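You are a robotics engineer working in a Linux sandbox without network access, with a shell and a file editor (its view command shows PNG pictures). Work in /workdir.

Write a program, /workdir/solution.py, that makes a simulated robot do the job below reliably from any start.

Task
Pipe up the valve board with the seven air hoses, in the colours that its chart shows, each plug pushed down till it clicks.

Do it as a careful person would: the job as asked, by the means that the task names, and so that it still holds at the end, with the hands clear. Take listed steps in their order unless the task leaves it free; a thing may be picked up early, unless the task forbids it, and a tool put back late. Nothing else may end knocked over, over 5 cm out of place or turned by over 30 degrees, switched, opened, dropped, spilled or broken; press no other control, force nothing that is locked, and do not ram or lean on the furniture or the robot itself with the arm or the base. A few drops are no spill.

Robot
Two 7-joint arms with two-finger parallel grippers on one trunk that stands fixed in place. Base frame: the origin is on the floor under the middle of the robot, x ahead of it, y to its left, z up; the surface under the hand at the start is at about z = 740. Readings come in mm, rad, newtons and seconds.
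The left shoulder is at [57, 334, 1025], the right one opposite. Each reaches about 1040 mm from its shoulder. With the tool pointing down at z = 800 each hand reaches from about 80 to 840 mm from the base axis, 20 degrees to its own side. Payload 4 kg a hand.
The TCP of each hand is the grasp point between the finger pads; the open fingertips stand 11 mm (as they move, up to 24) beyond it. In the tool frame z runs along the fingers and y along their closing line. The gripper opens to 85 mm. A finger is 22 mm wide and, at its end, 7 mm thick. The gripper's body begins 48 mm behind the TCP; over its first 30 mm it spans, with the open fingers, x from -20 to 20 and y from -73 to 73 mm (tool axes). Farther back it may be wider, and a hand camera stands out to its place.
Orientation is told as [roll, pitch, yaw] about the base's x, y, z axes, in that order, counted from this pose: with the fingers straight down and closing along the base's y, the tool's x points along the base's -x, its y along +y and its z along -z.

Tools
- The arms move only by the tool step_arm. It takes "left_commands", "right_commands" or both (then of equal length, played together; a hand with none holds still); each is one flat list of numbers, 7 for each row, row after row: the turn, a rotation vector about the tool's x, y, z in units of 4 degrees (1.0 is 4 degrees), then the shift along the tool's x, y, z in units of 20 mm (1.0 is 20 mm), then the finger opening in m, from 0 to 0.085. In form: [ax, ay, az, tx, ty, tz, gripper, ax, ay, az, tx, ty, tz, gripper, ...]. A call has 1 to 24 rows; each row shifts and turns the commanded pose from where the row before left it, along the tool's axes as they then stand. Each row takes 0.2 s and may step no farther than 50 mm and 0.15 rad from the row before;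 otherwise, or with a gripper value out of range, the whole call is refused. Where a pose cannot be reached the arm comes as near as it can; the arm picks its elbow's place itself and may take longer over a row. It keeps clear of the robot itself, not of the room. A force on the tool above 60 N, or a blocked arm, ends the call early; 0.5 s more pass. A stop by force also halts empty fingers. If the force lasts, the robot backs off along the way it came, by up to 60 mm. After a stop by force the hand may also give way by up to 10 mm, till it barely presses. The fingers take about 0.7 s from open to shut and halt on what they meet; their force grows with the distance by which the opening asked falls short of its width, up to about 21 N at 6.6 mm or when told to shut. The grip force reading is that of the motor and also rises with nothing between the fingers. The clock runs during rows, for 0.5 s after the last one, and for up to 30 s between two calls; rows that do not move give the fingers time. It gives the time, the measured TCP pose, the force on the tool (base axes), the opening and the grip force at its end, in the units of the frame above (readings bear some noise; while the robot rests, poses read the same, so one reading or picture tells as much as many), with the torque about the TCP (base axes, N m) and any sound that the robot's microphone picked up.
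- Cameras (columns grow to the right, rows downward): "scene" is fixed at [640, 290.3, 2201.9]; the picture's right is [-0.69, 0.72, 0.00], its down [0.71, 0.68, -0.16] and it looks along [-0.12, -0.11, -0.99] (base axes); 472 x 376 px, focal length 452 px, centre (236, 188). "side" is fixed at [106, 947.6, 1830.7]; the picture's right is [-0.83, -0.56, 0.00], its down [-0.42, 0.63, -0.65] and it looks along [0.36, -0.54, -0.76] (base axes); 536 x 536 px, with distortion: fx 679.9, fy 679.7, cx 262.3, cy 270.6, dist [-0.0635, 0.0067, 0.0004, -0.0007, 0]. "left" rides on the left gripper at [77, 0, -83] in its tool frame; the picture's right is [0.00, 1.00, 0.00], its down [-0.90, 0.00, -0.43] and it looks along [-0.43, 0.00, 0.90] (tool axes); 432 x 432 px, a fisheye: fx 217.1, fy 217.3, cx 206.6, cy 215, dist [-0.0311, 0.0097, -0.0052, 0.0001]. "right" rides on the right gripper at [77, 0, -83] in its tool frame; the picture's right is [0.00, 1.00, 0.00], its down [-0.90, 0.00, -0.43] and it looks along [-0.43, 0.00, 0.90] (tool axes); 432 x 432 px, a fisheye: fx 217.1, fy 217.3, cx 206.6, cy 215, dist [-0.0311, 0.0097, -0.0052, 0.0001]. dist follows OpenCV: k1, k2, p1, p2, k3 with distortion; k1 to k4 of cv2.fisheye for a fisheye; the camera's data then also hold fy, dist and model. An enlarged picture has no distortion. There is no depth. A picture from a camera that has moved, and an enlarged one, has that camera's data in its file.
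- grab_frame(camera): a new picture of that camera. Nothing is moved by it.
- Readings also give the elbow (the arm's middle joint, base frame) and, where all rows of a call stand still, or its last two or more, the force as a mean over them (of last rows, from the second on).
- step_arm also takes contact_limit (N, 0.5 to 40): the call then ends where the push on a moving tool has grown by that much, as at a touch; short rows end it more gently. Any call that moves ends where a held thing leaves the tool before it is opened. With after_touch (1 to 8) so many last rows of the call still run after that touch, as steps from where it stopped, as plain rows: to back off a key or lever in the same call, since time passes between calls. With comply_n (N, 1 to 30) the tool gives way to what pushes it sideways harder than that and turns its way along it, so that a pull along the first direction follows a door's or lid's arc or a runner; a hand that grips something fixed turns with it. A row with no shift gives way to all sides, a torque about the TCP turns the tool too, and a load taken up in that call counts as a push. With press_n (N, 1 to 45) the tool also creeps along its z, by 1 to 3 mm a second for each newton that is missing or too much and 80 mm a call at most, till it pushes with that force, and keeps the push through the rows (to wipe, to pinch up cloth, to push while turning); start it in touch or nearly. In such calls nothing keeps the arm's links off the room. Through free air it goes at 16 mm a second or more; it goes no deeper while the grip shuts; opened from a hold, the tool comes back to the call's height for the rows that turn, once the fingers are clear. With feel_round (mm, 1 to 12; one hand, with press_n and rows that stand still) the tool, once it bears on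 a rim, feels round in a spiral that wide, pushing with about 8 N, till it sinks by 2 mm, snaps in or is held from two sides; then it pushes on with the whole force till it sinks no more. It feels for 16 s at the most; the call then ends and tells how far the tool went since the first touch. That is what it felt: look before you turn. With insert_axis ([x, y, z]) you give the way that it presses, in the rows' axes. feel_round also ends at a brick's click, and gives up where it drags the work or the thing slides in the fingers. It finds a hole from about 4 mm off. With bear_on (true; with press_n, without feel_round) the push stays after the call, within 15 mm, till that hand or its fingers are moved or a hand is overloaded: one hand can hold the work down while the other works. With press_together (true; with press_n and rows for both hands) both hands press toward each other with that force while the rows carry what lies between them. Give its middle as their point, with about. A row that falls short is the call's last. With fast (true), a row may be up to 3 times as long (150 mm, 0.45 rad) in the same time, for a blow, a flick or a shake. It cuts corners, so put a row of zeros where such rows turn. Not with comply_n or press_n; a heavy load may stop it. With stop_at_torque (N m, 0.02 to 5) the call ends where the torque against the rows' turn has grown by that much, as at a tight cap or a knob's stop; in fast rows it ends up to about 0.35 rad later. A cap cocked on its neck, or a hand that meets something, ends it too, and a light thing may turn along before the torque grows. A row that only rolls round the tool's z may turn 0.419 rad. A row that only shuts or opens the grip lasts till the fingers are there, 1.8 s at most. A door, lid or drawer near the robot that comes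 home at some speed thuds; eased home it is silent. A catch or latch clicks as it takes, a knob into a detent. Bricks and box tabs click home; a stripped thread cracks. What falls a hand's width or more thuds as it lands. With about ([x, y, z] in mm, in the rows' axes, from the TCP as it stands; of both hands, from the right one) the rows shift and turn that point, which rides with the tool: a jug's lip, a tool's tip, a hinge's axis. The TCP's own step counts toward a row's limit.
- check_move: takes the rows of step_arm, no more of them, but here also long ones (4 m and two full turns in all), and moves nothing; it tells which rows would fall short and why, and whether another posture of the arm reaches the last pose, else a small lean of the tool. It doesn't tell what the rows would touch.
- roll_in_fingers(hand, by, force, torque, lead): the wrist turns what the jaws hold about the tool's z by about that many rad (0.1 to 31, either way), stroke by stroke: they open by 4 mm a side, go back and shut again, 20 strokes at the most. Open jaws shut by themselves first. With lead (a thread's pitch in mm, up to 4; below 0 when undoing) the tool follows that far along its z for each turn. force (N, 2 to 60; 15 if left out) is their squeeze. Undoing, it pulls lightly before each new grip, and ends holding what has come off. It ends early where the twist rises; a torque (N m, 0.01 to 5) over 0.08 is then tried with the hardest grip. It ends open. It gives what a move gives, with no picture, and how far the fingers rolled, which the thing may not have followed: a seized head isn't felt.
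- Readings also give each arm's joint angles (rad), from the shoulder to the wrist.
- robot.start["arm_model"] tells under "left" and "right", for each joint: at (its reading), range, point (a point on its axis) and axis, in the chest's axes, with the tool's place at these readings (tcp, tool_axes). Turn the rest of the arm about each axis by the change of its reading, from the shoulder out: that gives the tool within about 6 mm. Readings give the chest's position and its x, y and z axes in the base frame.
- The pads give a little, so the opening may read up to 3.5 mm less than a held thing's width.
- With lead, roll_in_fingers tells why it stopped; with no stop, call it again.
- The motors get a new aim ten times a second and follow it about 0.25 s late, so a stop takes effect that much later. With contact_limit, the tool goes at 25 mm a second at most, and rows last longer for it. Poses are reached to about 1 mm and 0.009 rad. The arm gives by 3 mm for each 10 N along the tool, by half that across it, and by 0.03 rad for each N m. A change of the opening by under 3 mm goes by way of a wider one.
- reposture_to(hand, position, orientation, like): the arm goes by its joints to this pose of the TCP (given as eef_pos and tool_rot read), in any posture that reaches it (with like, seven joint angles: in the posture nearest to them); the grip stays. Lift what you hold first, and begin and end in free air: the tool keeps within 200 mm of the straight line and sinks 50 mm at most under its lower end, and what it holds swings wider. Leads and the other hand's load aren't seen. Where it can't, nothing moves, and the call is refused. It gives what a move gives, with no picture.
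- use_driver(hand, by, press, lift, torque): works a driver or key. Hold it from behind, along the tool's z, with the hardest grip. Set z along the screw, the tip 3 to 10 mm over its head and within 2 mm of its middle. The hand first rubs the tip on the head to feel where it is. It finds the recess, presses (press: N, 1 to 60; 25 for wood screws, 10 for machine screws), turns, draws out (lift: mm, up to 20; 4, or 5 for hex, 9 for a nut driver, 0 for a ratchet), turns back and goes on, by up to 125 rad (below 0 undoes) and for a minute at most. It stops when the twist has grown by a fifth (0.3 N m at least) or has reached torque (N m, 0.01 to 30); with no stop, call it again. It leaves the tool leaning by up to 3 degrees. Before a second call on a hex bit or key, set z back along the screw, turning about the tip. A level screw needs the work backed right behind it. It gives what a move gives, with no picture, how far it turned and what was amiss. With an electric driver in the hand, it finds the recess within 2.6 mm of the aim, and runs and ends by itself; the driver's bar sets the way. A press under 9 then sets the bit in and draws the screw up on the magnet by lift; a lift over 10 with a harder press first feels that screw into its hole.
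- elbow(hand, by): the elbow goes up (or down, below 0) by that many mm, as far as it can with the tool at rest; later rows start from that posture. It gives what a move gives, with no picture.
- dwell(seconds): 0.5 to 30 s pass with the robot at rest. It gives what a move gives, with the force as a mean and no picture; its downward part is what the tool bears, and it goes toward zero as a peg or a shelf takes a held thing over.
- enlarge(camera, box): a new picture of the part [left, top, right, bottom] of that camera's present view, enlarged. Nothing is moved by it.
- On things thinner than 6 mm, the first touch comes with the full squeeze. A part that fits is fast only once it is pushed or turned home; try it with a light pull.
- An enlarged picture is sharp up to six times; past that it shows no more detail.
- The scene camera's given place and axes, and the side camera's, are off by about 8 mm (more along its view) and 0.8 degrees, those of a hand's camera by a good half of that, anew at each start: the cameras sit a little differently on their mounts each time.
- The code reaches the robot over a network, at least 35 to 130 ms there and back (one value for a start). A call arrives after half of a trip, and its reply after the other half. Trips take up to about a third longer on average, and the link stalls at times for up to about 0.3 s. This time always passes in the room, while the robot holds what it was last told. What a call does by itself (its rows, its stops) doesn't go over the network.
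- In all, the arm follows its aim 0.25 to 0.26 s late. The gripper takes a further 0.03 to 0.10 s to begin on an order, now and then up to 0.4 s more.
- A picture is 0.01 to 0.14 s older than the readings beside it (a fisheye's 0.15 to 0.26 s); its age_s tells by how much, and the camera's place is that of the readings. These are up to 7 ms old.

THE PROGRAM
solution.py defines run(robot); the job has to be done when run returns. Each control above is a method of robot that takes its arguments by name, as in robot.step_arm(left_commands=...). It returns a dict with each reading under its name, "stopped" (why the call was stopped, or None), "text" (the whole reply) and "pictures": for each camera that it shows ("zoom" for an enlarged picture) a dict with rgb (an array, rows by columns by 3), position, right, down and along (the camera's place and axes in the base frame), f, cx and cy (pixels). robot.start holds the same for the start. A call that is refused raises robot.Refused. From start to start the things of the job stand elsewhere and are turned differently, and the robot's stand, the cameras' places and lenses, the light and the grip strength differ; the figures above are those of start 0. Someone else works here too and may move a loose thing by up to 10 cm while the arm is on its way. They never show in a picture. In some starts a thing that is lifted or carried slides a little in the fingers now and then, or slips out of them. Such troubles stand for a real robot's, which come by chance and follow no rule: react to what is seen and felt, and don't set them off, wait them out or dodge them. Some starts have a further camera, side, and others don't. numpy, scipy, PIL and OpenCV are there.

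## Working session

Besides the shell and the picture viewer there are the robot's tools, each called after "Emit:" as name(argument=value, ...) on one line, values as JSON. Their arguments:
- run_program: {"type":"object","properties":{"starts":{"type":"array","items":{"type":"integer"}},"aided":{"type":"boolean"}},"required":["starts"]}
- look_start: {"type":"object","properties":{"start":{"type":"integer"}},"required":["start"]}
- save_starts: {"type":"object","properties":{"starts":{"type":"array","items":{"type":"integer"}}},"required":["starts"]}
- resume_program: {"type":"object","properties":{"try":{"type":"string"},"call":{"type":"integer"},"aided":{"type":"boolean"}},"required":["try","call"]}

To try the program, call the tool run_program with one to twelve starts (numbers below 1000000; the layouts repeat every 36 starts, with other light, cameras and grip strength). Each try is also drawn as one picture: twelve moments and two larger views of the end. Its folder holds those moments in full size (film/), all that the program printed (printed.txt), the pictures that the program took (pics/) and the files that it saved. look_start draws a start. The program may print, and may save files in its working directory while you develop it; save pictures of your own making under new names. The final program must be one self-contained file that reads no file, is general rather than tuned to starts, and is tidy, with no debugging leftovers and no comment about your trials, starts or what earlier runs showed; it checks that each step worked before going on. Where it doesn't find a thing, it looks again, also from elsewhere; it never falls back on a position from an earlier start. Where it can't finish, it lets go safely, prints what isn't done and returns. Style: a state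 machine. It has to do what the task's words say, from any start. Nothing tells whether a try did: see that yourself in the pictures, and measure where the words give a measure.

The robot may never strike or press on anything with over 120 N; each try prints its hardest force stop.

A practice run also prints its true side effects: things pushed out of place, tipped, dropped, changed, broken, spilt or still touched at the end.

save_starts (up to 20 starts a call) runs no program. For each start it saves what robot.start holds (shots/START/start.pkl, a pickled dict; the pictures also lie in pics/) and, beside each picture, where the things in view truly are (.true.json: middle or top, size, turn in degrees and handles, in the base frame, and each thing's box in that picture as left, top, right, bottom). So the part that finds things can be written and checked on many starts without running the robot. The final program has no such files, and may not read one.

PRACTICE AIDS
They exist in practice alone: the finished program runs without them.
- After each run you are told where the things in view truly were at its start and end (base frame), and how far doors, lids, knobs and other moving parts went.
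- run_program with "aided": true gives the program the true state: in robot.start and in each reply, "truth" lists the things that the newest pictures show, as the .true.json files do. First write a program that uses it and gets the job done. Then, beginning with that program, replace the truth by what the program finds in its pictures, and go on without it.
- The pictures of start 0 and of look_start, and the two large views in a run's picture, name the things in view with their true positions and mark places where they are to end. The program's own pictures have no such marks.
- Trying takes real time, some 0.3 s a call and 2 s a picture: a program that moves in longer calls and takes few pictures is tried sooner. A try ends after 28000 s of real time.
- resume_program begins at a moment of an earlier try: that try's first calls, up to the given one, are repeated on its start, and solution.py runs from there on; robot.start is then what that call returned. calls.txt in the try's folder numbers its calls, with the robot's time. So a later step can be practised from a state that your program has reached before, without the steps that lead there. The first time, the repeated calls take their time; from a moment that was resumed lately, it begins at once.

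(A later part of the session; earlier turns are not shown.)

```bash
cd /workdir && cat src/c_plugs.py src/c_runs.py
```

```text
# A plug, along its axis from the front of its coloured body (its nose).
TIP_LENGTH, TIP_R = 12.0, 4.0
BODY_LENGTH, BODY_R = 28.0, 6.5
FERRULE_LENGTH, FERRULE_R = 7.0, 3.75
HOSE_LENGTH = 350.0
LYING_Z = TABLE_Z + BODY_R
COLOURS = ("red", "blue", "white")


class Plug:
    """A plug's colour, its nose and the direction in which its tip points."""

    def __init__(self, colour, nose, axis, score=0.0):
        self.colour = colour
        self.nose = np.asarray(nose, float)
        self.axis = unit(axis)
        self.score = score

    def at(self, station):
        return self.nose + station * self.axis

    @property
    def middle(self):
        return self.at(-BODY_LENGTH / 2)

    @property
    def level(self):
        """The direction of the tip as seen from above."""
        return unit(self.axis * [1, 1, 0])

    def from_tool(self, q):
        """This plug, given in the frame of a tool at a pose, in the base frame."""
        return Plug(self.colour, q[:3] + tool_axes(q[3:]) @ self.nose, tool_axes(q[3:]) @ self.axis, self.score)

    def to_tool(self, q):
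        return Plug(self.colour, (self.nose - q[:3]) @ tool_axes(q[3:]), self.axis @ tool_axes(q[3:]), self.score)

    def shifted(self, by):
        return Plug(self.colour, self.nose + by, self.axis, self.score)

    def dipped(self, dip):
        axis = self.level * np.cos(dip * DEG) - UP * np.sin(dip * DEG)
        return Plug(self.colour, self.middle + axis * BODY_LENGTH / 2, axis)

    def centred(self):
        """In a tool's frame: as the closing fingers leave it."""
        return Plug(self.colour, self.nose * [1, 0, 1], self.axis * [1, 0, 1])

    def grounded(self, board, eye):
        """In the base frame: moved along its line of sight onto the table or the plate, unless it is well above them."""
        ends = np.array([self.at(station) for station in (TIP_LENGTH, 0, -BODY_LENGTH)])
        gap = np.min(ends[:, 2] - np.array([TIP_R, BODY_R, BODY_R]) * np.cos(self.dip * DEG) - board.floor(ends))
        return self.shifted(-gap * (eye - self.nose) / (eye - self.nose)[2]) if gap < 4 else self

    @property
    def slant(self):
        """In a tool's frame: the angle from the fingers' direction toward the camera."""
        return float(np.degrees(np.arctan2(self.axis[0], self.axis[2])))

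    @property
    def dip(self):
        """In the base frame: how far the tip points below the level."""
        return float(np.degrees(np.arcsin(-self.axis[2])))


def likeness(rgb, colour):
    """How much each pixel looks like a hose colour: 0 for the table, about 1 for a plug."""
    red, green, blue = np.moveaxis(rgb.astype(np.float32), -1, 0)
    if colour == "red":
        return np.maximum(red - np.maximum(green, blue) - 10, 0) / 130
    if colour == "blue":
        return np.maximum(blue - red - 15, 0) / 120
    least, most = np.minimum(np.minimum(red, green), blue), np.maximum(np.maximum(red, green), blue)
    return np.maximum(least - np.maximum(most - least - 20, 0) - 80, 0) / 140


def plug_masks(yaw, cell):
    """Filters about the middle of a plug's body that lies along a yaw: its quarters, and its surroundings."""
    half = int(24 / cell)
    spots = np.dstack(np.mgrid[-half:half + 1, -half:half + 1]) * cell
    along, across = spots @ heading(yaw)[:2], spots @ heading(yaw + 90)[:2]

    def box(a, b, c, d):
        mask = (np.clip(np.minimum(along - a, b - along) / cell + 0.5, 0, 1)
                * np.clip(np.minimum(across - c, d - across) / cell + 0.5, 0, 1))
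        return (mask / mask.sum()).astype(np.float32)

    quarters = [box(a, a + 10, c, c + 3) for a in (-12.5, 2.5) for c in (-5.5, 2.5)]
    flanks = (box(-13, 13, 8, 11) + box(-13, 13, -11, -8)) / 2
    shoulders = sum(box(a, a + 5, c, c + 3) for a in (-21, 16) for c in (-7.5, 4.5)) / 4
    return quarters, 0.6 * flanks + 0.4 * shoulders


def plug_scores(tint, cell, yaws):
    """For a picture of a plane: how much a plug's body shows at each place, and at which of some yaws."""
    scores = []
    for yaw in yaws:
        quarters, round_it = plug_masks(yaw, cell)
        body = np.min([cv2.filter2D(tint, -1, mask) for mask in quarters], axis=0)
        scores.append(body - cv2.filter2D(tint, -1, round_it))
    return np.max(scores, axis=0), np.array(yaws)[np.argmax(scores, axis=0)]


def find_plugs(view, colour, middle, hidden):
    """Plugs of a colour that lie on the table round a place, best first; hidden(points) tells where none is sought."""
    cell = 1.5
    grid = level_grid(middle - 250, middle + 250, LYING_Z, cell)
    pixels = view.project(grid)
    best, best_yaw = plug_scores(view.sample(likeness(view.rgb, colour), pixels) * view.shows(pixels), cell, range(0, 180, 10))
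    best[hidden(grid)] = 0
    plugs = []
    while best.max() > (0.42 if colour == "white" else 0.25) and len(plugs) < 8:
        i, j = np.unravel_index(best.argmax(), best.shape)
        place, axis = grid[i, j], heading(best_yaw[i, j])
        if hose_showing(view, colour, place, axis) > hose_showing(view, colour, place, -axis):
            axis = -axis
        plugs.append(Plug(colour, place + axis * BODY_LENGTH / 2, axis, float(best[i, j])))
        offset = grid - place
        best[(np.abs(offset @ axis) < 26) & (np.abs(offset @ np.cross(UP, axis)) < 10)] = 0
    return plugs


def hose_showing(view, colour, middle, way):
    """How clearly a hose leaves a plug's body in a direction."""
    tint = likeness(view.rgb, colour)
    across = unit(np.cross(way, view.position - middle))
    run = np.arange(0, 16, 1.0)[:, None]
    lines = np.array([middle + way * (27 + run) + across * (offset + bend * run)
                      for offset in np.arange(-4, 4.1, 1.0) for bend in (-0.3, -0.15, 0, 0.15, 0.3)])
    centre, left, right = (view.sample(tint, view.project(lines + k * across)) for k in (0, -4.5, 4.5))
    return float((centre - (left + right) / 2).mean(axis=1).max())


def body_outline(plug, eye):
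    """Points of the edge of a plug's coloured body as seen from an eye, and for each a point just outside."""
    toward = eye - plug.nose
    station = toward @ plug.axis
    distance = length(toward - station * plug.axis)
    near = unit(toward - station * plug.axis)
    side = np.cross(plug.axis, near)
    points, outward = [], []
    for sign in (-1, 1):
        normal = near * BODY_R / distance + sign * side * np.sqrt(1 - (BODY_R / distance) ** 2)
        for s in np.linspace(2.5, BODY_LENGTH - 2.5, 10):
            points.append(plug.at(-s) + BODY_R * normal)
            outward.append(normal)
    for end, way, metal in ((0, 1, TIP_R), (-BODY_LENGTH, -1, FERRULE_R)):
        face_shows = way * (station - end) > 0
        for across in (-4.9, -4.4, -2.5, -1.2, 0, 1.2, 2.5, 4.4, 4.9):
            radius = metal if face_shows and abs(across) < metal else BODY_R - 0.6
            depth = np.sqrt(radius ** 2 - across ** 2) * (-1 if face_shows and abs(across) > metal else 1)
            points.append(plug.at(end) + across * side + depth * near)
            outward.append(way * plug.axis)
    return np.array(points), np.array(points) + np.array(outward)


def edge_marks(view, tint, plug, reach):
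    """For each outline point: the pixel of the picture's edge near it, the edge's normal and its strength."""
    points, outside = body_outline(plug, view.position)
    pixels = view.project(points)
    normals = unit(view.project(outside) - pixels)
    scale = view.f / length(plug.middle - view.position)
    gap = max(1.0, 0.3 * scale)
    offsets = np.arange(-reach * scale - 1, reach * scale + 1.01, 0.25)
    inner, outer = (view.sample(tint, pixels[:, None] + normals[:, None] * (offsets + k)[:, None]) for k in (-gap, gap))
    drop = np.maximum(inner - outer, 0)
    peak = (drop * (1 - 0.4 * (offsets / offsets[-1]) ** 2)).argmax(axis=1)
    weight = drop ** 3 * (np.abs(offsets - offsets[peak][:, None]) < 1.5 * gap) + 1e-9
    found = pixels + normals * (weight @ offsets / weight.sum(axis=1))[:, None]
    strength = np.clip(drop.max(axis=1) / 0.3, 0, 1) * view.shows(found)
    return found, normals / scale, strength


def fit_plug(views, tints, plug, spread=(20, 20, 20), lean=0.3):
    """Fits a plug to the edges in some views; its score is the least share of its outline that a view confirms."""
    level = unit(np.cross(UP + [1e-3, 0, 0], plug.axis))
    swings = np.array([level, np.cross(plug.axis, level)])

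    def moved(x):
        axis = unit(plug.axis + x[3:] @ swings)
        return Plug(plug.colour, plug.middle + x[:3] + axis * BODY_LENGTH / 2, axis)

    def misses(x, marks):
        return [((view.project(body_outline(moved(x), view.position)[0]) - found) * normals).sum(axis=1)
                for view, (found, normals, _) in zip(views, marks)]

    def errors(x, marks):
        weighted = [miss * strength / 0.15 for miss, (_, _, strength) in zip(misses(x, marks), marks)]
        return np.concatenate(weighted + [x / np.r_[spread, 0.5, lean]])

    x = np.zeros(5)
    for reach in (4.0, 2.5, 1.2, 0.7):
        marks = [edge_marks(view, tint, moved(x), reach) for view, tint in zip(views, tints)]
        x = least_squares(errors, x, args=(marks,), loss="soft_l1", x_scale=[1, 1, 1, 0.05, 0.05], max_nfev=8).x
    fitted = moved(x)
    fitted.score = min(float(np.mean((np.abs(miss) < 0.5) * strength))
                       for miss, (_, _, strength) in zip(misses(x, marks), marks))
    return fitted


def fit_lying(views, guesses, **limits):
    """The best fit of a plug's coloured body, starting from each of some guesses."""
    tints = [cv2.GaussianBlur(likeness(view.rgb, guesses[0].colour), (0, 0), 0.8) for view in views]
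    return max((fit_plug(views, tints, guess, **limits) for guess in guesses), key=lambda plug: plug.score)


class Hose:
    """A loose hose as it lies: its plugs and its middle line from tip to tip."""

    def __init__(self, plugs, line):
        self.plugs = plugs
        self.colour = plugs[0].colour
        self.line = line
        self.weave = []  # where along the line it crosses another hose, whether it is the lower one there, and that hose

    def line_from(self, plug):
        return self.line if plug is self.plugs[0] else self.line[::-1]

    def pinned_at(self):
        """The places where other hoses lie on this one."""
        return [self.line[i] for i, lower, _ in self.weave if lower]

    def burdened(self, plug):
        """Whether another hose lies on a plug or so near behind it that it would be carried off with it."""
        return any(length(place - near) < 3 for place in self.pinned_at() for near in self.line_from(plug)[:18])

    def tangle(self, plug):
        """How often the hose changes between over and under another one, if it is lifted by a plug."""
        weave = sorted(self.weave, key=lambda crossing: crossing[0], reverse=plug is not self.plugs[0])
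        under = [False] + [lower for _, lower, _ in weave]
        return sum(a != b for a, b in zip(under, under[1:]))

    def extra_tangle(self, plug):
        """How much more tangled the lift by a plug is than the best one for this hose or one that it crosses."""
        hoses = [self] + [other for _, _, other in self.weave]
        return self.tangle(plug) ** 2 - min(hose.tangle(end) for hose in hoses for end in hose.plugs) ** 2


def ridge(view, tint, points, ways):
    """How much a tint shows a hose that runs through points in level directions."""
    across = np.cross(UP, ways)
    spots = np.array([points + along * ways + aside * across for along in (-1.5, 1.5) for aside in (0, -4.5, 4.5)])
    middle, left, right = view.sample(tint, view.project(spots)).reshape(2, 3, -1).mean(axis=0)
    return np.clip(middle - 0.7 * np.minimum(left, right) - 0.3 * np.maximum(left, right), -0.1, 0.4)


def trace_hose(view, tint, plug, others):
    """Follows the hose from a lying plug; gives its middle line, and the plug at its far end or None."""
    step, bends = 5.0, np.arange(-27, 27.1, 4.5) * DEG
    start = np.r_[plug.at(-BODY_LENGTH - FERRULE_LENGTH)[:2], TABLE_Z + 4]
    lines, angles, scores = start[None, None], np.array([azimuth(-plug.axis) * DEG]), np.zeros(1)
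    ends = [(-np.inf, None, None)]
    for count in range(int(HOSE_LENGTH / step) + 3):
        parents, turned = np.repeat(np.arange(len(angles)), len(bends)), np.tile(bends, len(angles))
        angles = angles[parents] + turned
        ways = np.c_[np.cos(angles), np.sin(angles), np.zeros(len(angles))]
        points = lines[parents, -1] + step * ways
        scores = scores[parents] + ridge(view, tint, points - step / 2 * ways, ways) - 0.5 * turned ** 2
        order = np.argsort(-scores)
        cells = np.round(np.c_[points[order, :2] / 1.5, angles[order] / (7 * DEG)]) @ [1e6, 1e3, 1]
        kept = order[np.sort(np.unique(cells, return_index=True)[1])[:500]]
        lines, angles, scores = np.concatenate([lines[parents[kept]], points[kept, None]], axis=1), angles[kept], scores[kept]
        for other in others if count * step > HOSE_LENGTH - 35 else ():
            misses = np.linalg.norm((lines[:, -1] - other.at(-BODY_LENGTH - FERRULE_LENGTH))[:, :2], axis=1)
            for i in np.flatnonzero((misses < 5) & (ways[kept] @ other.axis > 0.8))[:1]:
                ends.append((scores[i] / count, lines[i], other))
    score, line, other = max(ends, key=lambda end: end[0])
    return (line, other) if score > 0.6 * scores[0] / count else (lines[0], None)


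def find_hoses(view, plugs):
    """Pairs lying plugs by the hoses between them."""
    tints = {colour: likeness(view.rgb, colour) for colour in COLOURS}
    plugs, hoses = sorted(plugs, key=lambda plug: -plug.score), []
    stations = np.arange(TIP_LENGTH, -BODY_LENGTH - 5, -5)
    while plugs:
        plug = plugs.pop(0)
        line, mate = trace_hose(view, tints[plug.colour], plug, [other for other in plugs if other.colour == plug.colour])
        line = [*map(plug.at, stations), *line]
        if mate:
            plugs.remove(mate)
            line += map(mate.at, stations[::-1])
        hoses.append(Hose([plug, mate] if mate else [plug], np.array(line)))
    return hoses


def crossings(a, b):
    """The places along two lines, as pairs of indices, where they cross."""
    one, other = np.diff(a.line, axis=0)[:, None], np.diff(b.line, axis=0)[None]
    offset = b.line[None, :-1] - a.line[:-1, None]
    area = np.cross(one, other)[..., 2] + 1e-9
    s, t = np.cross(offset, other)[..., 2] / area, np.cross(offset, one)[..., 2] / area
    return np.argwhere((s >= 0) & (s < 1) & (t >= 0) & (t < 1))


def unbroken(view, hose, index):
    """Near a place along a hose: the least share of its colour that shows, which is small where another lies on it."""
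    first = max(index - 2, 0)
    part = hose.line[first:index + 4]
    steps = np.arange(0, len(part) - 1, 0.1)
    points = np.column_stack([np.interp(steps, range(len(part)), column) for column in part.T])
    across = unit(np.cross(UP, np.gradient(points, axis=0)))
    tint = cv2.GaussianBlur(likeness(view.rgb, hose.colour), (0, 0), 1.5)
    strip = view.sample(tint, view.project(points + np.arange(-4, 4.1, 0.5)[:, None, None] * across))
    best = strip[:, 0]
    for column in strip.T[1:]:
        best = np.minimum(np.maximum(np.maximum(np.r_[best[1:], 0], np.r_[0, best[:-1]]), best), column)
    return float(best.max() / max(np.median(strip.max(axis=0)), 0.1))


def beside(view, board, plug, reach):
    """A map in mm of what other plugs and hoses cover along a lying plug, and its columns that the fingers pass over."""
    along, across = np.mgrid[-reach:reach + 1, -26:27]
    spots = plug.middle + along[..., None] * plug.level + across[..., None] * np.cross(UP, plug.level)
    tints = [view.sample(likeness(view.rgb, colour), view.project(spots)) for colour in COLOURS]
    return (np.max(tints, axis=0) > 0.25) & ~board.covers(spots), np.abs(np.abs(across[0]) - 14.5) < 5


def clutter(view, board, plug):
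    """The share of the table under the fingers that is covered, if a plug is taken by its body."""
    covered, fingers = beside(view, board, plug, 12)
    return float(covered[:, fingers].mean())


def landings(view, board, plug):
    """Shifts along a lying plug at which the fingers may come down, by how clear of other plugs and how near they are."""
    covered, fingers = beside(view, board, plug, 50)
    bulky = cv2.morphologyEx(covered.astype(np.uint8), cv2.MORPH_OPEN, cv2.getStructuringElement(cv2.MORPH_ELLIPSE, (7, 7)))
    under = np.convolve(bulky[:, fingers].sum(axis=1), np.ones(27), "same")
    return sorted(range(-36, 37, 3), key=lambda shift: under[50 + shift] + 0.7 * abs(shift))
```

```bash
cd /workdir && cat src/d_arms.py src/e_plan.py
```

```text
class Trouble(Exception):
    """A step did not work."""


class Linkage:
    """One arm's joints."""

    def __init__(self, start, hand):
        model, chest, axes = start["arm_model"][hand], np.array(start["chest position"]), np.array(start["chest axes"])
        self.zero = np.array(model["at"])
        self.points = chest + np.vstack([model["point"], model["tcp"]]) @ axes
        self.axes = np.vstack([model["axis"], model["tool_axes"]]) @ axes
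        self.shoulder, self.side = self.points[1], SIDE[hand]

    def placed(self, joints):
        """Points on the seven joints and the TCP; the joints' axes and the tool's."""
        points, axes = self.points.copy(), self.axes.copy()
        for i, change in enumerate(joints - self.zero):
            rotation = turn(axes[i] * change)
            points[i:] = (points[i:] - points[i]) @ rotation.T + points[i]
            axes[i:] = axes[i:] @ rotation.T
        return points, axes

    def follow(self, joints, q):
        """The joints after the least change that reaches a near pose."""
        for _ in range(3):
            points, axes = self.placed(joints)
            rates = np.r_[np.cross(axes[:7], points[7] - points[:7]).T / 1000, axes[:7].T]
            miss = np.r_[(q[:3] - points[7]) / 1000, turn_vector(tool_axes(q[3:]) @ axes[7:])]
            joints = joints + rates.T @ np.linalg.solve(rates @ rates.T + 1e-4 * np.eye(6), miss)
        return joints

    def plain(self, q):
        """About the joints that reach a pose with the elbow straight up."""
        to_wrist = wrist(q) - self.shoulder
        span, ahead = np.clip(length(to_wrist), 200, REACH), unit(to_wrist * [1, 1, 0])
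        lean = np.arccos(unit(to_wrist)[2]) - np.arccos((span ** 2 + UPPER_ARM ** 2 - FOREARM ** 2) / (2 * span * UPPER_ARM))
        bend = np.arccos((span ** 2 - UPPER_ARM ** 2 - FOREARM ** 2) / (2 * UPPER_ARM * FOREARM))
        along, left = ahead * np.sin(lean + bend) + UP * np.cos(lean + bend), np.cross(UP, ahead)
        hand = np.array([np.cross(left, along), left, along]) @ tool_axes(q[3:]) * [-1, -1, 1]
        twist, fold, spin = np.arctan2(hand[1, 2], hand[0, 2]), np.arccos(hand[2, 2]), np.arctan2(hand[2, 1], -hand[2, 0])
        return np.array([-self.side * azimuth(ahead) * DEG, lean, 0, bend, self.side * twist, fold, self.side * spin])

    def line(self, joints):
        """Points along the middle of the arm."""
        points = self.placed(joints)[0]
        corners = points[1], points[3], points[5], (points[5] + points[7]) / 2
        return np.vstack([np.linspace(a, b, 6) for a, b in zip(corners, corners[1:])])


class Arms:
    """Moves the two hands through poses [x, y, z, roll, pitch, yaw], with the yaw counted on past a half turn."""

    def __init__(self, robot):
        self.robot = robot
        self.reading = robot.start
        self.aim = {hand: np.zeros(6) for hand in HANDS}
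        self.grip = {hand: 85.0 for hand in HANDS}
        self.mount = {hand: (CAMERA_AT, CAMERA_AXES) for hand in HANDS}
        self.linkage = {hand: Linkage(robot.start, hand) for hand in HANDS}
        self.shoulder = {hand: self.linkage[hand].shoulder for hand in HANDS}
        self.heard = ""  # since the last move began
        self.popped = False  # whether a plug was ever heard to come out of its port
        self.steady = True
        self.wall_y = -np.inf
        for hand in HANDS:
            self.take_bearings(hand)

    def note(self, *words):
        pass

    def read(self, reply):
        self.reading = reply
        self.heard += " ".join(line for line in reply["text"].splitlines() if "heard" in line)
        self.popped |= "pop" in self.heard

    def take_bearings(self, hand):
        """Takes the measured pose as the aim, its yaw on the turn that the last joint stands in."""
        q = self.measured(hand)
        self.aim[hand][5] = self.bearing(hand, q) + SIDE[hand] * (180 - self.joints(hand)[6] / DEG)
        self.aim[hand] = self.measured(hand)

    def bearing(self, hand, q):
        return azimuth(wrist(q) - self.shoulder[hand])

    def wound(self, hand, q):
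        """How far into its turn the last joint stands at a pose: it goes from 5 to 355 degrees."""
        return SIDE[hand] * (q[5] - self.bearing(hand, q))

    def unwound(self, hand, q):
        """The same pose with its yaw on the turn that the last joint can reach."""
        return np.r_[q[:5], q[5] - SIDE[hand] * 360 * (self.wound(hand, q) // 360)]

    def measured(self, hand):
        return on_turn(np.r_[self.reading[hand + "_eef_pos"], np.degrees(self.reading[hand + "_tool_rot"])], self.aim[hand][5])

    def point(self, hand, tool_point):
        q = self.measured(hand)
        return q[:3] + tool_axes(q[3:]) @ tool_point

    def opening(self, hand):
        return self.reading[hand + "_opening"]

    def force(self, hand):
        return np.array(self.reading[hand + "_wrist_force"])

    def tracks(self, ways, speed):
        """Rows of poses along the hands' waypoints, which they pass together, easing in and out."""
        ways = {hand: np.vstack([self.aim[hand], way]) for hand, way in ways.items()}
        rows = {}
        for hand, way in ways.items():
            step = np.diff(way, axis=0)
            turned = np.hypot(np.abs(step[:, 3]) + np.abs(step[:, 5]), step[:, 4])
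            rows[hand] = np.maximum(np.linalg.norm(step[:, :3], axis=1) / (0.2 * speed), turned / 8)
        marks = np.r_[0, np.cumsum(np.max(list(rows.values()), axis=0) + 1e-6)]
        longest = marks[-1]
        pace = np.ones(int(np.ceil(longest + (1.1 if longest > 2 else 0))))
        if longest > 2:
            pace[[0, -1]] = 0.5, 0.4
        share = np.cumsum(pace) / pace.sum()
        return {hand: np.column_stack([np.interp(share * longest, marks, column) for column in way.T])
                for hand, way in ways.items()}

    def commands(self, tracks):
        commands = {}
        for hand, track in tracks.items():
            rows = []
            for a, b in zip(np.vstack([self.aim[hand], track]), track):
                axes = tool_axes(a[3:])
                turned, moved = turn_vector(axes.T @ tool_axes(b[3:])), (b[:3] - a[:3]) @ axes
                rows += [*turned / (4 * DEG), *moved / 20, self.grip[hand] / 1000]
            commands[hand + "_commands"] = [float(value) for value in rows]
        return commands

    def move(self, speed=230.0, options=None, **ways):
        """Follows the waypoints; tells whether the hands got to their ends."""
        tracks = self.tracks(ways, speed)
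        self.heard, self.steady = "", False
        for first in range(0, len(next(iter(tracks.values()))), 24):
            part = {hand: track[first:first + 24] for hand, track in tracks.items()}
            try:
                self.read(self.robot.step_arm(**self.commands(part), **(options or {})))
            except self.robot.Refused as refusal:
                raise Trouble("a move was refused: %s" % refusal)
            cut_short = bool(self.reading["stopped"]) or "out of reach" in self.reading["text"]
            for hand, track in part.items():
                self.aim[hand] = track[-1]
                if cut_short:
                    self.take_bearings(hand)
            if cut_short:
                return False
        return True

    def go(self, speed=230.0, options=None, **ways):
        if not self.move(speed, options, **ways):
            raise Trouble("a hand was stopped on its way: " + (self.reading["stopped"] or "out of reach"))

    def settle(self, hand, q, within=0.6):
        """Steps off what a move has left between the tool and a pose."""
        for _ in range(2):
            miss = self.measured(hand) - q
            if length(miss[:3]) < within and length(miss[3:]) < 0.6:
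                break
            self.aim[hand] = self.measured(hand)
            self.go(**{hand: q})

    def feel_down(self, hand, force, radius):
        """Presses the tool straight down and feels round for a hole."""
        down = -UP @ tool_axes(self.aim[hand][3:])
        self.move(options={"press_n": force, "feel_round": radius, "insert_axis": down.tolist()}, **{hand: self.aim[hand]})
        self.take_bearings(hand)

    def set_grip(self, hand, opening):
        self.grip[hand] = opening
        self.move(**{hand: self.aim[hand]})

    def joints(self, hand):
        return np.array(self.reading[hand + "_joint angles"])

    def swing(self, hand, q):
        """Goes through free air to a pose by the joints, ending with the elbow up; where that is refused, by rows."""
        like = self.linkage[hand].follow(self.linkage[hand].plain(q), q)
        if np.abs(like - self.joints(hand)).max() < 0.03:
            return
        self.steady = False
        try:
            self.read(self.robot.reposture_to(hand=hand, position=q[:3].tolist(), like=like.tolist(),
                                              orientation=(((q[3:] + 180) % 360 - 180) * DEG).tolist()))
        except self.robot.Refused as refusal:
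            self.note("refused", hand, q, refusal)
            self.go(160, **{hand: [self.drawn_in(hand, step) for step in np.linspace(self.aim[hand], q, 7)[1:]]})
        self.take_bearings(hand)
        if self.reading["stopped"] or length(self.aim[hand][:3] - q[:3]) > 20:
            raise Trouble("the %s arm did not get to its pose" % hand)

    def travel(self, hand, q, height):
        """Rises to a height, crosses over, by the joints where the hand turns far, and comes down to a pose."""
        start, end = (self.drawn_in(hand, at_height(p, max(p[2], height))) for p in (self.aim[hand], q))
        if length(end[3:] - start[3:]) < 35:
            return self.go(**{hand: [start, end, q]})
        if start[2] > self.aim[hand][2] + 5:
            self.go(**{hand: start})
        self.swing(hand, end)
        if end[2] > q[2]:
            self.go(**{hand: q})

    def part(self):
        """Moves the hands apart where the arms have come too near each other; a low hand goes no lower."""
        a, b = (self.linkage[hand].line(self.joints(hand)) for hand in HANDS)
        i, j = np.unravel_index(np.linalg.norm(a[:, None] - b, axis=2).argmin(), (len(a), len(b)))
        for hand in sorted(HANDS, key=lambda hand: -self.aim[hand][2]):
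            q = shifted(self.aim[hand], 45 * SIDE[hand] * unit(a[i] - b[j]))
            self.move(100, **{hand: self.drawn_in(hand, at_height(q, max(q[2], min(self.aim[hand][2], 1000))))})

    def wait(self, seconds):
        self.read(self.robot.dwell(seconds=seconds))
        self.steady = True

    def look(self, hand, point=None, half=50):
        """The hand camera's whole picture, or the enlarged part of it round a point, once the arms are at rest."""
        if not self.steady:
            self.wait(0.5)
        if point is None:
            picture = self.robot.grab_frame(camera=hand)["pictures"][hand]
        else:
            whole = View(self.robot.start["pictures"][hand], np.zeros(3))
            q = self.measured(hand)
            whole.position, whole.axes = self.point(hand, self.mount[hand][0]), tool_axes(q[3:]) @ self.mount[hand][1]
            u, v = np.clip(whole.project(point), half, np.array(whole.rgb.shape[1::-1]) - half).astype(int).tolist()
            picture = self.robot.enlarge(camera=hand, box=[u - half, v - half, u + half, v + half])["pictures"]["zoom"]
        return View(picture, self.reading[hand + "_eef_pos"], self.mount[hand])

    def stretch(self, hand, q):
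        """Distance from shoulder to wrist at a pose."""
        return length(wrist(q) - self.shoulder[hand])

    def drawn_in(self, hand, q):
        """The pose, shifted off the wall and toward the shoulder as far as the wrist's size and the arm's length ask."""
        toward = unit((self.shoulder[hand] - q[:3]) * [1, 1, 0])
        for step in range(0, 400, 5):
            nearer = shifted(q, step * toward)
            nearer[1] += max(self.wall_y + WRIST_ROOM - wrist(nearer)[1], 0)
            if self.stretch(hand, nearer) < REACH - 8 or length((self.shoulder[hand] - nearer[:3])[:2]) < 200:
                break
        return nearer


# Ways to hold a plug, as its place in the tool frame.
FINGER_END = 24.0
BY_BODY = Plug(None, (14, 0, FINGER_END - 6), (1, 0, 0))  # from above, to lift it off the table
SLANTED = Plug(None, (8.1, 0, FINGER_END + 9.2), (0.5, 0, 0.866))  # in the air, to push it in
TRAVEL_Z = 985.0  # an empty hand on its way over the board
HANGING_Z = 1270.0  # a hand from which a hose hangs clear of the board
CROSSING_Z = 970.0  # a plug's nose on its way over the hoses that are plugged in

# The station is where a plug hangs to be taken. Its nose and the hands' yaws there, for the left hand at the valve:
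STATION = np.array([485.0, 30.0, 945.0])
VALVE_YAW, CYLINDER_YAW = 280.0, 15.0
HOISTED = 55.0  # how much higher the plug hangs while the other hand notes what lies behind the station
HOLDING_PITCH = 55.0  # of a hand that holds a plug by its body, so that the hose leaves it downward without a kink

# The hand in the tool frame: the corners of its half-open fingertips, and balls as x, y, z and radius.
FINGER_CORNERS = np.array([(x, y, FINGER_END) for x in (-11, 11) for y in (-17, 17)])
HAND_BALLS = np.array([(0, 9, 12, 10), (0, -9, 12, 10), (0, 20, -12, 13), (0, -20, -12, 13), (0, 30, -38, 16),
                       (0, -30, -38, 16), (0, 25, -65, 24), (0, -25, -65, 24), (0, 0, -105, 44), (77, 0, -90, 20),
                       (-45, 0, -120, 18), (0, 0, -160, 48), (60, 25, -180, 25), (60, -25, -180, 25),
                       (0, 0, -230, 48), (0, 0, -310, 62)], float)

# What stands about, as boxes in the board's frame: the valves, the air block and cylinders, the bin, the tools, the wall.
BOXES = np.array([[(-30, -165, 700), (45, 180, 790)], [(-147, 132, 700), (-101, 178, 797)],
                  [(-225, 65, 700), (-85, 95, 799)], [(-205, -35, 700), (-85, -5, 799)],
                  [(-185, -135, 700), (-85, -105, 799)], [(115, 400, 700), (400, 700, 875)],
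                  [(105, -700, 700), (400, -230, 860)], [(-900, -900, 0), (400, WALL_Y, 3000)]], float)


def hand_balls(q):
    return q[:3] + HAND_BALLS[:, :3] @ tool_axes(q[3:]).T


def hands_gap(a, b):
    """The least distance between two hands at their poses."""
    distances = np.linalg.norm(hand_balls(a)[:, None] - hand_balls(b), axis=2)
    return float((distances - HAND_BALLS[:, 3] - HAND_BALLS[:, 3:]).min())


def upright_pose(held, nose, yaw):
    """The pose that puts a held plug's nose at a point, its tip straight down."""
    return pose(nose, -held.slant, yaw, held.nose)


def dangling(held, q):
    """The plug at the other end of the hose, where it hangs from a plug that a hand holds at a pose."""
    plug, dips = held.from_tool(q), (-90, -45, 0, 40, 90)
    behind, below = np.interp(plug.dip, dips, (0, 45, 70, 70, 44)), np.interp(plug.dip, dips, (412, 400, 368, 335, 308))
    return Plug(plug.colour, plug.at(-11.5) + np.sign(held.slant) * behind * heading(q[5]) - below * UP, -UP)


def viewing_poses(plug, yaw):
    """Two poses side by side from which a hand sees a hanging plug clear of its fingers."""
    return [pose(plug.nose + 125 * UP - 80 * heading(yaw) + aside * heading(yaw + 90), -40, yaw) for aside in (-60, 60)]


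def taking_pose(plug, yaw, slant):
    """The pose near a yaw that has a hanging plug between the fingertips at a slant, leaning with it."""
    lean = np.clip(np.arctan2(plug.axis @ heading(yaw), -plug.axis[2]) / DEG, -25, 25)
    roll = np.clip(np.arcsin(plug.axis @ heading(yaw + 90)), -0.35, 0.35)
    axes = turn(heading(yaw) * roll) @ tool_axes([0, -slant - lean, yaw])
    return pose_of(plug.at(-10) - axes @ SLANTED.at(-10), axes, yaw)


def way_in(q):
    """The poses by which the open fingers come to a hanging plug."""
    near = shifted(drawn_back(q, 40), -15 * heading(q[5]))
    return [shifted(near, 30 * UP - 30 * heading(q[5])), near, q]


def rolled(q, start, end, share):
    """A pose with the axes that a hand has on its way between two poses half a turn apart, rolling about its fingers."""
    roll = np.array([0, 0, -np.sign(end[5] - start[5]) * np.pi])
    first, last = tool_axes(start[3:]), tool_axes(end[3:]) @ turn(-roll)
    return pose_of(q[:3], first @ turn(share * turn_vector(first.T @ last)) @ turn(share * roll), q[5])


class Planner:
    """Chooses poses that the arms reach and that keep the hands clear of the things on the table."""

    def __init__(self, arms, board, seated):
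        self.arms = arms
        self.board = board
        self.seated = seated
        self.chart_edge = {1: 60.0, -1: 60.0}

    def note_chart(self, view, side):
        """Notes how near the chart's foot comes to the hoses on one side of the board."""
        spots = level_grid((30, min(205 * side, 360 * side)), (170, max(205 * side, 360 * side)), TABLE_Z, 2.0)
        light = view.sample(likeness(view.rgb, "white"), view.project(self.board.to_base(spots))) > 0.4
        wide = cv2.morphologyEx(light.astype(np.uint8), cv2.MORPH_OPEN, np.ones((10, 10), np.uint8)) > 0
        self.chart_edge[side] = float(np.clip(spots[wide][:, 0].min(initial=150), 50, 150))

    def room(self, q):
        """The least distance from the hand at a pose to anything but the table and the hoses."""
        centres = self.board.to_board(hand_balls(q))
        boxes = np.array([*BOXES, *(np.add(PORTS[port], [(-6, -6, 0), (6, 6, 45)]) for port in self.seated)])
        outside = np.maximum(np.maximum(boxes[:, 0] - centres[:, None], centres[:, None] - boxes[:, 1]), 0)
        gaps = np.linalg.norm(outside, axis=2).min(axis=1)
        x, y, z = centres.T
        edge = np.where(np.abs(y) < 200, 60, np.where(y > 0, self.chart_edge[1], self.chart_edge[-1]))
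        chart = np.max([0.87 * (edge - x) + 0.5 * (z - TABLE_Z), np.abs(y) - 360, z - 1010], axis=0)
        return float((np.minimum(gaps, chart) - HAND_BALLS[:, 3]).min())

    def crowding(self, q):
        """How deep the hand at a pose reaches into the arches of the hoses that are plugged in."""
        angles = np.linspace(0.3, np.pi - 0.3, 9)[:, None]
        arches = [np.add(PORTS[a], np.subtract(PORTS[b], PORTS[a]) * (1 - np.cos(angles)) / 2) + UP * (35 + 70 * np.sin(angles))
                  for a, b, _, _ in CHART if a in self.seated and b in self.seated]
        centres = self.board.to_board(hand_balls(q))
        return sum(max(20 - (np.linalg.norm(arch[:, None] - centres, axis=2) - HAND_BALLS[:, 3]).min(), 0) for arch in arches)

    def strain(self, hand, q):
        """Zero for an easy pose, growing as the arm nears its length, the end of a joint or a dead point."""
        span = self.arms.stretch(hand, q)
        _, lean, _, _, twist, fold, spin = self.arms.linkage[hand].plain(q) / DEG
        if not 300 < span < REACH or not 8 < self.arms.wound(hand, q) < 352 or fold > 113 or max(abs(twist), abs(spin)) > 172:
            return np.inf
        return (max(span - 660, 0) + max(400 - span, 0) + 3 * max(abs(spin) - 150, 0) + 3 * max(fold - 95, 0)
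                + 3 * max(25 - fold, 0) + 8 * max(16 - lean, 0))

    def meeting(self, hand, q, other_q):
        """Zero while the two arms and hands at their poses keep well apart, growing as they near each other."""
        linkages = self.arms.linkage[hand], self.arms.linkage[OTHER[hand]]
        a, b = (linkage.line(linkage.plain(p)) for linkage, p in zip(linkages, (q, other_q)))
        return 1.5 * max(215 - np.linalg.norm(a[:, None] - b, axis=2).min(), 0) + 5 * max(35 - hands_gap(q, other_q), 0)

    def grasp_pose(self, hand, plug, roll):
        """The pose in which a hand has a lying plug by its body."""
        askew = np.clip(plug.dip, -10, 24)
        q = pose(plug.nose, askew - plug.dip, azimuth(-plug.axis), BY_BODY.nose + [0.08 * abs(askew), 0, 0], roll)
        corners = q[:3] + FINGER_CORNERS @ tool_axes(q[3:]).T
        q[2] += max(np.max(self.board.floor(corners) + 0.8 - corners[:, 2]), 0)
        q = self.arms.unwound(hand, q)
        wound = self.arms.wound(hand, q)
        q[5] += SIDE[hand] * (np.clip(wound, 14, 346) - wound)
        return q

    def best_grasp(self, hand, plug):
        """The cost and the roll of the best way to take a lying plug."""
        options = []
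        for roll in (0, 5, -5, 10, -10, 14, -14):
            q = self.grasp_pose(hand, plug, roll)
            room = self.room(q)
            cost = 0.5 * self.strain(hand, shifted(q, 25 * UP)) + 4 * abs(roll) + 5 * max(12 - room, 0)
            options.append((cost if room > -3 else np.inf, roll))
        return min(options)

    def best_hoist(self, hand, q):
        """An easy pose like a given one, turned a little or nearer to the robot, to lift a hose straight up to."""
        options = []
        for turned, back, inward in itertools.product((0, 15, 30, 45, 60), (0, 50, 100, 150), (0, 30, 60)):
            other = self.arms.drawn_in(hand, q + [-back, -SIDE[hand] * inward, 0, 0, 0, SIDE[hand] * turned])
            options.append((self.strain(hand, other) + 0.5 * turned + length((other - q)[:2] * [0.5, 1.5]), other))
        return min(options, key=lambda option: option[0])[1]

    def best_insertion(self, hand, held, port, liked, shunned, other_q=None):
        """The yaw at which a hand best stands at a port: near one that is liked, away from those that are shunned."""
        options = []
        for turned in range(-100, 101, 10):
            q = upright_pose(held, self.board.port(port), liked + turned)
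            above = shifted(q, (CROSSING_Z - PORTS[port][2]) * UP)
            strain = max(self.strain(hand, q), self.strain(hand, drawn_back(q, 70)), self.strain(hand, above))
            strain += 0 if other_q is None else self.meeting(hand, drawn_back(above, 40), other_q)
            room = min(self.room(q), self.room(drawn_back(q, 70)))
            options.append((0.5 * strain + turned ** 2 / 80 + 10 * max(6 - room, 0) + self.crowding(q)
                            + sum(40 for yaw in shunned if abs(yaw - q[5]) < 25), q[5]))
        cost, yaw = min(options)
        if cost == np.inf:
            raise Trouble("the %s hand does not reach %s" % (hand, port))
        return yaw

    def best_escort(self, hand, port, yaw):
        """While a hand plugs in at a yaw: the way from its plug to the other one, and the yaw of the hand that holds that up."""
        other, options = OTHER[hand], []
        noses = [self.board.port(port), np.r_[self.board.port(port)[:2], CROSSING_Z]]
        for (back, up), toward, turned in itertools.product(((100, 225), (150, 190), (190, 150)), (10, 25, 40), (0, 15, 30, 45)):
            way = up * UP - back * heading(SIDE[hand] * toward)
            cost = 0.1 * abs(back - 150) + turned ** 2 / 60 + 1.5 * max(angle_between(way * [1, 1, 0], heading(yaw)) - 50, 0)
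            for nose in noses:
                q = upright_pose(SLANTED, nose + way, SIDE[hand] * (toward - turned))
                cost += 0.3 * self.strain(other, q) + self.meeting(other, q, upright_pose(SLANTED, nose, yaw))
            options.append((cost, way, q[5]))
        return min(options, key=lambda option: option[0])[1:]
```

```bash
cd /workdir && sed -n 1,300p src/f_job.py
```

```text
class Job:
    """The state machine: each state is a method that returns the next one.

    A plug can only be pushed home in the slanted grasp, and that is only to be had in the air. So one hand lifts a hose
    by a plug, the other takes the plug that hangs down, they change places, and the first takes its plug anew.
    """

    def __init__(self, robot):
        self.robot = robot
        self.arms = Arms(robot)
        self.board = self.planner = None
        self.calibrated = False
        self.seated, self.skipped = set(), set()
        self.line = None  # the line of the chart that is in work
        self.held = {}  # for each hand that holds a plug: where the plug is in its tool frame
        self.fit = []  # the hands whose grasp is fit for pushing in, the upper one first
        self.hand = self.hose = self.plug = self.view = None  # what the next state works with
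        self.yaws = {}  # for each hand: its yaw while it carries a plug upright
        self.missed = []  # places where a lying plug was not got
        self.shunned = {}  # for a port: the yaws at which a plug did not go in
        self.failed = None  # the state that did not work last
        self.troubles = self.failed_takes = 0

    def run(self):
        state = self.decide
        while state:
            self.note("state", state.__name__)
            try:
                state = state()
            except Trouble as trouble:
                print("Trouble in %s: %s" % (state.__name__, trouble))
                self.note("TROUBLE", trouble)
                self.failed, state = state, self.recover

    def note(self, *words):
        pass

    # What is done and what is held

    @property
    def valve_hand(self):
        return self.line[3]

    @property
    def anchored(self):
        """Whether the hose in work is plugged into its valve."""
        return self.line is not None and self.line[0] in self.seated

    @property
    def port(self):
        """The name of the port that is to be plugged next."""
        return self.line[self.anchored]

    def waiting(self):
        """The lines of the chart that are not begun."""
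        return [line for line in CHART if line[0] not in self.seated | self.skipped]

    def has_plug(self, hand):
        return 11 < self.arms.opening(hand) < 15

    def check_holding(self):
        for hand in self.held:
            if not self.has_plug(hand):
                raise Trouble("the %s hand has no plug in its fingers" % hand)

    def nose(self, hand):
        return self.held[hand].from_tool(self.arms.measured(hand)).nose

    def look_in_hand(self, hand):
        """Where a hand's camera sees its plug."""
        return fit_held(self.arms.look(hand, self.arms.point(hand, self.held[hand].middle)), self.held[hand])

    def check_sliding(self, hand):
        """Looks where a plug is in the fingers, and goes by that if it has moved there or has missed its port before."""
        before, now = self.held[hand], self.look_in_hand(hand)
        moved = length(now.middle - before.middle) > 3 or abs(now.slant - before.slant) > 7
        if now.score > 0.55 and (moved or self.port in self.shunned):
            self.held[hand] = now.centred()
        self.note("in hand", hand, "MOVED" if moved else "", now)

    # Poses and moves

    def side_pose(self, hand, x, y, z, pitch, yaw):
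        """A pose in the board's frame, given for the left hand and mirrored for the right."""
        return self.arms.drawn_in(hand, pose(self.board.to_base([x, SIDE[hand] * y, z]), pitch, SIDE[hand] * yaw))

    def station_yaw(self, hand):
        return SIDE[self.valve_hand] * (VALVE_YAW if hand == self.valve_hand else CYLINDER_YAW)

    def holding_pose(self, hand, higher=0.0):
        """The pose in which a hand lets the free plug hang at the station; after a miss it turns the hose a little."""
        held, yaw = self.held[hand], self.station_yaw(hand)
        pitch = -held.slant
        if held.slant > 60:
            pitch, yaw = HOLDING_PITCH, yaw - SIDE[self.valve_hand] * 180
        q = pose(np.zeros(3), pitch, yaw + SIDE[hand] * (0, 15, 28)[self.failed_takes % 3])
        return shifted(q, STATION * [1, SIDE[self.valve_hand], 1] + higher * UP - dangling(held, q).nose)

    def upright(self, hand, nose):
        return upright_pose(self.held[hand], nose, self.yaws[hand])

    def carry(self, speed, **ways):
        """Follows waypoints as far as the arms reach, and checks that no plug was lost on the way."""
        self.arms.go(speed, **{hand: [self.arms.drawn_in(hand, q) for q in way] for hand, way in ways.items()})
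        self.check_holding()

    def rest(self, hand, stand=0):
        """Brings an empty hand to one of three stands from which it overlooks the table at its side."""
        x, y, yaw = ((-130, 390, 90), (-190, 330, 115), (-70, 360, 65))[stand % 3]
        q = self.side_pose(hand, x, y, TRAVEL_Z, -5, yaw)
        if self.arms.aim[hand][2] < TRAVEL_Z - 20:
            self.arms.go(**{hand: self.arms.drawn_in(hand, at_height(self.arms.aim[hand], TRAVEL_Z))})
        self.arms.swing(hand, q)

    def close_on(self, hand, plug):
        self.arms.set_grip(hand, 0)
        self.held[hand] = plug.to_tool(self.arms.measured(hand)).centred()
        self.check_holding()

    def let_go(self, hand, opening, back=0.0):
        self.arms.set_grip(hand, opening)
        self.held.pop(hand, None)
        self.fit = [other for other in self.fit if other != hand]
        if back:
            self.arms.move(120, **{hand: self.arms.drawn_in(hand, drawn_back(self.arms.aim[hand], back))})

    # Looking for hoses

    def survey(self, hand):
        """Looks over the table at one hand's side: gives the view and the loose hoses, with which lie on which."""
        arms, side = self.arms, SIDE[hand]
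        self.rest(hand, self.troubles)
        view = arms.look(hand)
        self.planner.note_chart(view, side)

        def hidden(grid):
            x, y, _ = np.moveaxis(self.board.to_board(grid), 2, 0)
            behind = x > np.where(np.abs(y) < 200, 50, self.planner.chart_edge[side])
            return self.board.covers(grid) | behind | (x < TABLE_FRONT) | (np.abs(y) > 590) | ~view.past_fingers(grid)

        middle = self.board.to_base([-130, side * 340, 0])[:2]
        hoses = find_hoses(view, [plug for colour in COLOURS for plug in find_plugs(view, colour, middle, hidden)])
        for a, b in itertools.combinations(hoses, 2):
            alike = a.colour == b.colour
            for i, j in () if alike and len(a.plugs + b.plugs) < 4 else crossings(a, b)[:4]:
                near = arms.look(hand, a.line[i], 36)
                under = unbroken(near, a, i) < unbroken(near, b, j)
                a.weave.append((i, under or alike, b))
                b.weave.append((j, not under or alike, a))
        self.note("survey", hand, self.planner.chart_edge, [(h.colour, len(h.plugs), "".join("OU"[int(u)] for _, u, _ in sorted(h.weave, key=lambda c: c[0]))) for h in hoses])
        return view, hoses

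    def comes_to_rest(self, hand, plug):
        """Watches a hanging plug for a while; tells whether it has stopped swinging."""
        last = self.arms.look(hand, plug.middle, 90)
        for _ in range(6):
            self.arms.wait(1.2)
            views = [self.arms.look(hand, plug.middle, 90) for _ in range(2)]
            motion, last = max(np.sum(novelty(view, last) > 0.2) for view in views), views[-1]
            self.note("motion", motion)
            if motion < 200:
                return True
        return False

    def calm(self, hand, plug):
        """Stills a swinging plug between the nearly shut fingers, and comes back."""
        back, way = self.arms.aim[hand], way_in(taking_pose(plug, self.station_yaw(hand), SLANTED.slant))
        self.arms.grip[hand] = 85.0
        self.carry(100, **{hand: way})
        self.arms.set_grip(hand, 20)
        self.arms.wait(2.0)
        self.arms.grip[hand] = 60.0
        self.carry(70, **{hand: way[::-1] + [back]})

    def lifting_place(self):
        """Where a picked plug goes first: straight up, or over what pins its hose, which must not drop off the table."""
        if not self.hose.pinned_at():
            return np.r_[self.arms.aim[self.hand][:2], CROSSING_Z]
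        x, y, _ = self.board.to_board(np.mean(self.hose.pinned_at(), axis=0))
        return self.board.to_base([max(x, TABLE_FRONT + 175), np.clip(y, -400, 400), CROSSING_Z])

    def was_missed(self, plug):
        return sum(length(place - plug.middle) < 15 for place in self.missed)

    # States

    def decide(self):
        """Chooses the next step from what the hands hold and what is plugged in."""
        if not self.calibrated:
            return self.locate_board
        if self.troubles > 9 or self.anchored and not self.fit:
            return self.lay_down if self.held else self.skip_line
        if self.anchored:
            return self.bring_to_cylinder
        if not self.held:
            return self.find_plug if self.waiting() else self.finish
        if self.failed_takes > 3 or not all(map(self.has_plug, self.held)):
            return self.lay_down
        if len(self.held) == 1:
            return self.hang
        return self.bring_to_valve if self.fit == [OTHER[self.valve_hand], self.valve_hand] else self.change_places

    def locate_board(self):
        arms = self.arms
        for hand in HANDS if self.troubles else ():
            arms.travel(hand, pose([380 + 60 * (self.troubles % 3), SIDE[hand] * 200, 1100], 0, SIDE[hand] * 30), TRAVEL_Z)
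        board, match = find_board([arms.look(hand) for hand in HANDS])
        self.note("board", board.origin, board.yaw, match)
        if match < 0.5:
            raise Trouble("the board is not seen")
        self.board, self.planner = board, Planner(arms, board, self.seated)
        arms.wall_y = board.origin[1] + WALL_Y
        for hand in sorted(HANDS, key=lambda hand: -SIDE[hand] * arms.aim[hand][1]):
            self.rest(hand)
        return self.calibrate

    def calibrate(self):
        """Each hand looks at the ports from three sides; that gives the board's place and how its camera sits."""
        arms, boards = self.arms, []
        for hand in HANDS:
            sightings = []
            for x, y, z, pitch, yaw in ((-170, 50, 930, 0, 170), (-100, 0, 895, 50, 90), (-40, 30, 930, -20, 40)):
                q = self.side_pose(hand, x, y, z, pitch, yaw)
                q[5] += arms.bearing(hand, q) if pitch < 0 else 0
                arms.travel(hand, arms.drawn_in(hand, q), 890)
                view = arms.look(hand)
                holes = {port: find_hole(view, self.board.port(port), 15) for port in PORTS}
                sightings += [(view, port, pixel) for port, pixel in holes.items() if pixel is not None]
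            self.rest(hand)
            if len(sightings) < 12:
                raise Trouble("too few ports are seen")
            board, arms.mount[hand], error = fit_board_and_mount(sightings, self.board)
            self.note("calibration", hand, len(sightings), board.origin, board.yaw, arms.mount[hand][0], error)
            if error > 3:
                raise Trouble("the ports that are seen do not fit the board")
            boards.append(np.r_[board.origin[:2], board.yaw, board.origin[2]])
        if length(boards[0] - boards[1]) > 5:
            raise Trouble("the two hands see the board at different places")
        self.board = self.planner.board = Board(*np.mean(boards, axis=0))
        self.calibrated, self.troubles = True, 0
        return self.decide

    def find_plug(self):
        """Chooses the next line and a plug for it: inner ports first, and of crossed hoses the one that comes out best."""
        waiting, options = self.waiting(), []
        self.line, self.failed_takes = waiting[0], 0
        self.rest(OTHER[self.valve_hand])
        for hand in (self.valve_hand, OTHER[self.valve_hand]):
            view, hoses = self.survey(hand)
            for hose, (rank, line) in itertools.product(hoses, enumerate(waiting)):
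                for plug in hose.plugs if hose.colour == line[2] else ():
                    cost = self.planner.best_grasp(hand, plug)[0] + 300 * clutter(view, self.board, plug) + 50 * max(0.7 - plug.score, 0)
                    cost += 150 * (len(hose.plugs) < 2) + 100 * self.was_missed(plug) + 600 * hose.burdened(plug)
                    cost += 50 * hose.extra_tangle(plug) - 40 * bool(hose.weave) + 200 * (hand != line[3])
                    cost += 30 * rank + sum(300 for inner in waiting[:rank] if inner[3] == line[3])
                    options.append((cost, line, hand, hose, plug, view))
            best = min(options, key=lambda option: option[0], default=[np.inf])
            if best[0] < 120:
                break
        if best[0] == np.inf:
            raise Trouble("no plug is found to take")
        _, self.line, self.hand, self.hose, self.plug, self.view = best
        self.note("way", round(best[0]), self.line[0], self.plug, self.hand, clutter(self.view, self.board, self.plug))
        return self.spread if self.was_missed(self.plug) and self.troubles < 7 and self.failed != self.spread else self.pick

    def spread(self):
        """Pinches a hose behind its plug and draws it aside, so that the plug comes clear of what lies beside it."""
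        arms, hand, plug, pinches, drags = self.arms, self.hand, self.plug, [], []
        line = self.hose.line_from(plug)
        for i in range(13, 40, 2):
            way = unit((line[i - 1] - line[i + 1]) * [1, 1, 0])
            piece = Plug(plug.colour, np.r_[line[i, :2], TABLE_Z + 2] + way * BODY_LENGTH / 2, way)
            cost, roll = self.planner.best_grasp(hand, piece)
            pinches.append((cost + 400 * clutter(self.view, self.board, piece) + 4 * i, self.planner.grasp_pose(hand, piece, roll)))
        for distance, way in itertools.product((40, 70), map(heading, range(0, 360, 30))):
            swept = sum(clutter(self.view, self.board, plug.shifted(share * distance * way)) * share for share in (0.33, 0.67, 1))
            x, y, _ = self.board.to_board(line + distance * way).T
            stray = np.max([TABLE_FRONT + 50 - x, x - 40, 215 - np.abs(y), np.abs(y) - 540, 0 * x], axis=0)
            drags.append((300 * swept + 60 * abs(way @ plug.axis) + 0.5 * distance + 2 * stray.max(), distance * way))
        (cost, q), (_, drag) = (min(options, key=lambda option: option[0]) for options in (pinches, drags))
        self.note("spread", cost, q, drag)
        if cost == np.inf:
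            raise Trouble("the hose cannot be reached")
        self.troubles += 1
        arms.grip[hand] = 18.0
        arms.travel(hand, shifted(q, 14 * UP), 900)
        arms.move(options={"contact_limit": 6}, **{hand: q})
        arms.set_grip(hand, 0)
        pinched = arms.opening(hand) > 0.7
        if pinched:
            arms.go(60, **{hand: [arms.drawn_in(hand, shifted(q, by)) for by in (12 * UP, drag + 12 * UP, drag + 7 * UP)]})
        self.let_go(hand, 18, back=60)
        if not pinched:
            raise Trouble("the hose was missed")
        return self.decide

    def pick(self):
        """Looks closely at a lying plug from two places and takes it by its body, sliding onto it past a neighbour."""
```

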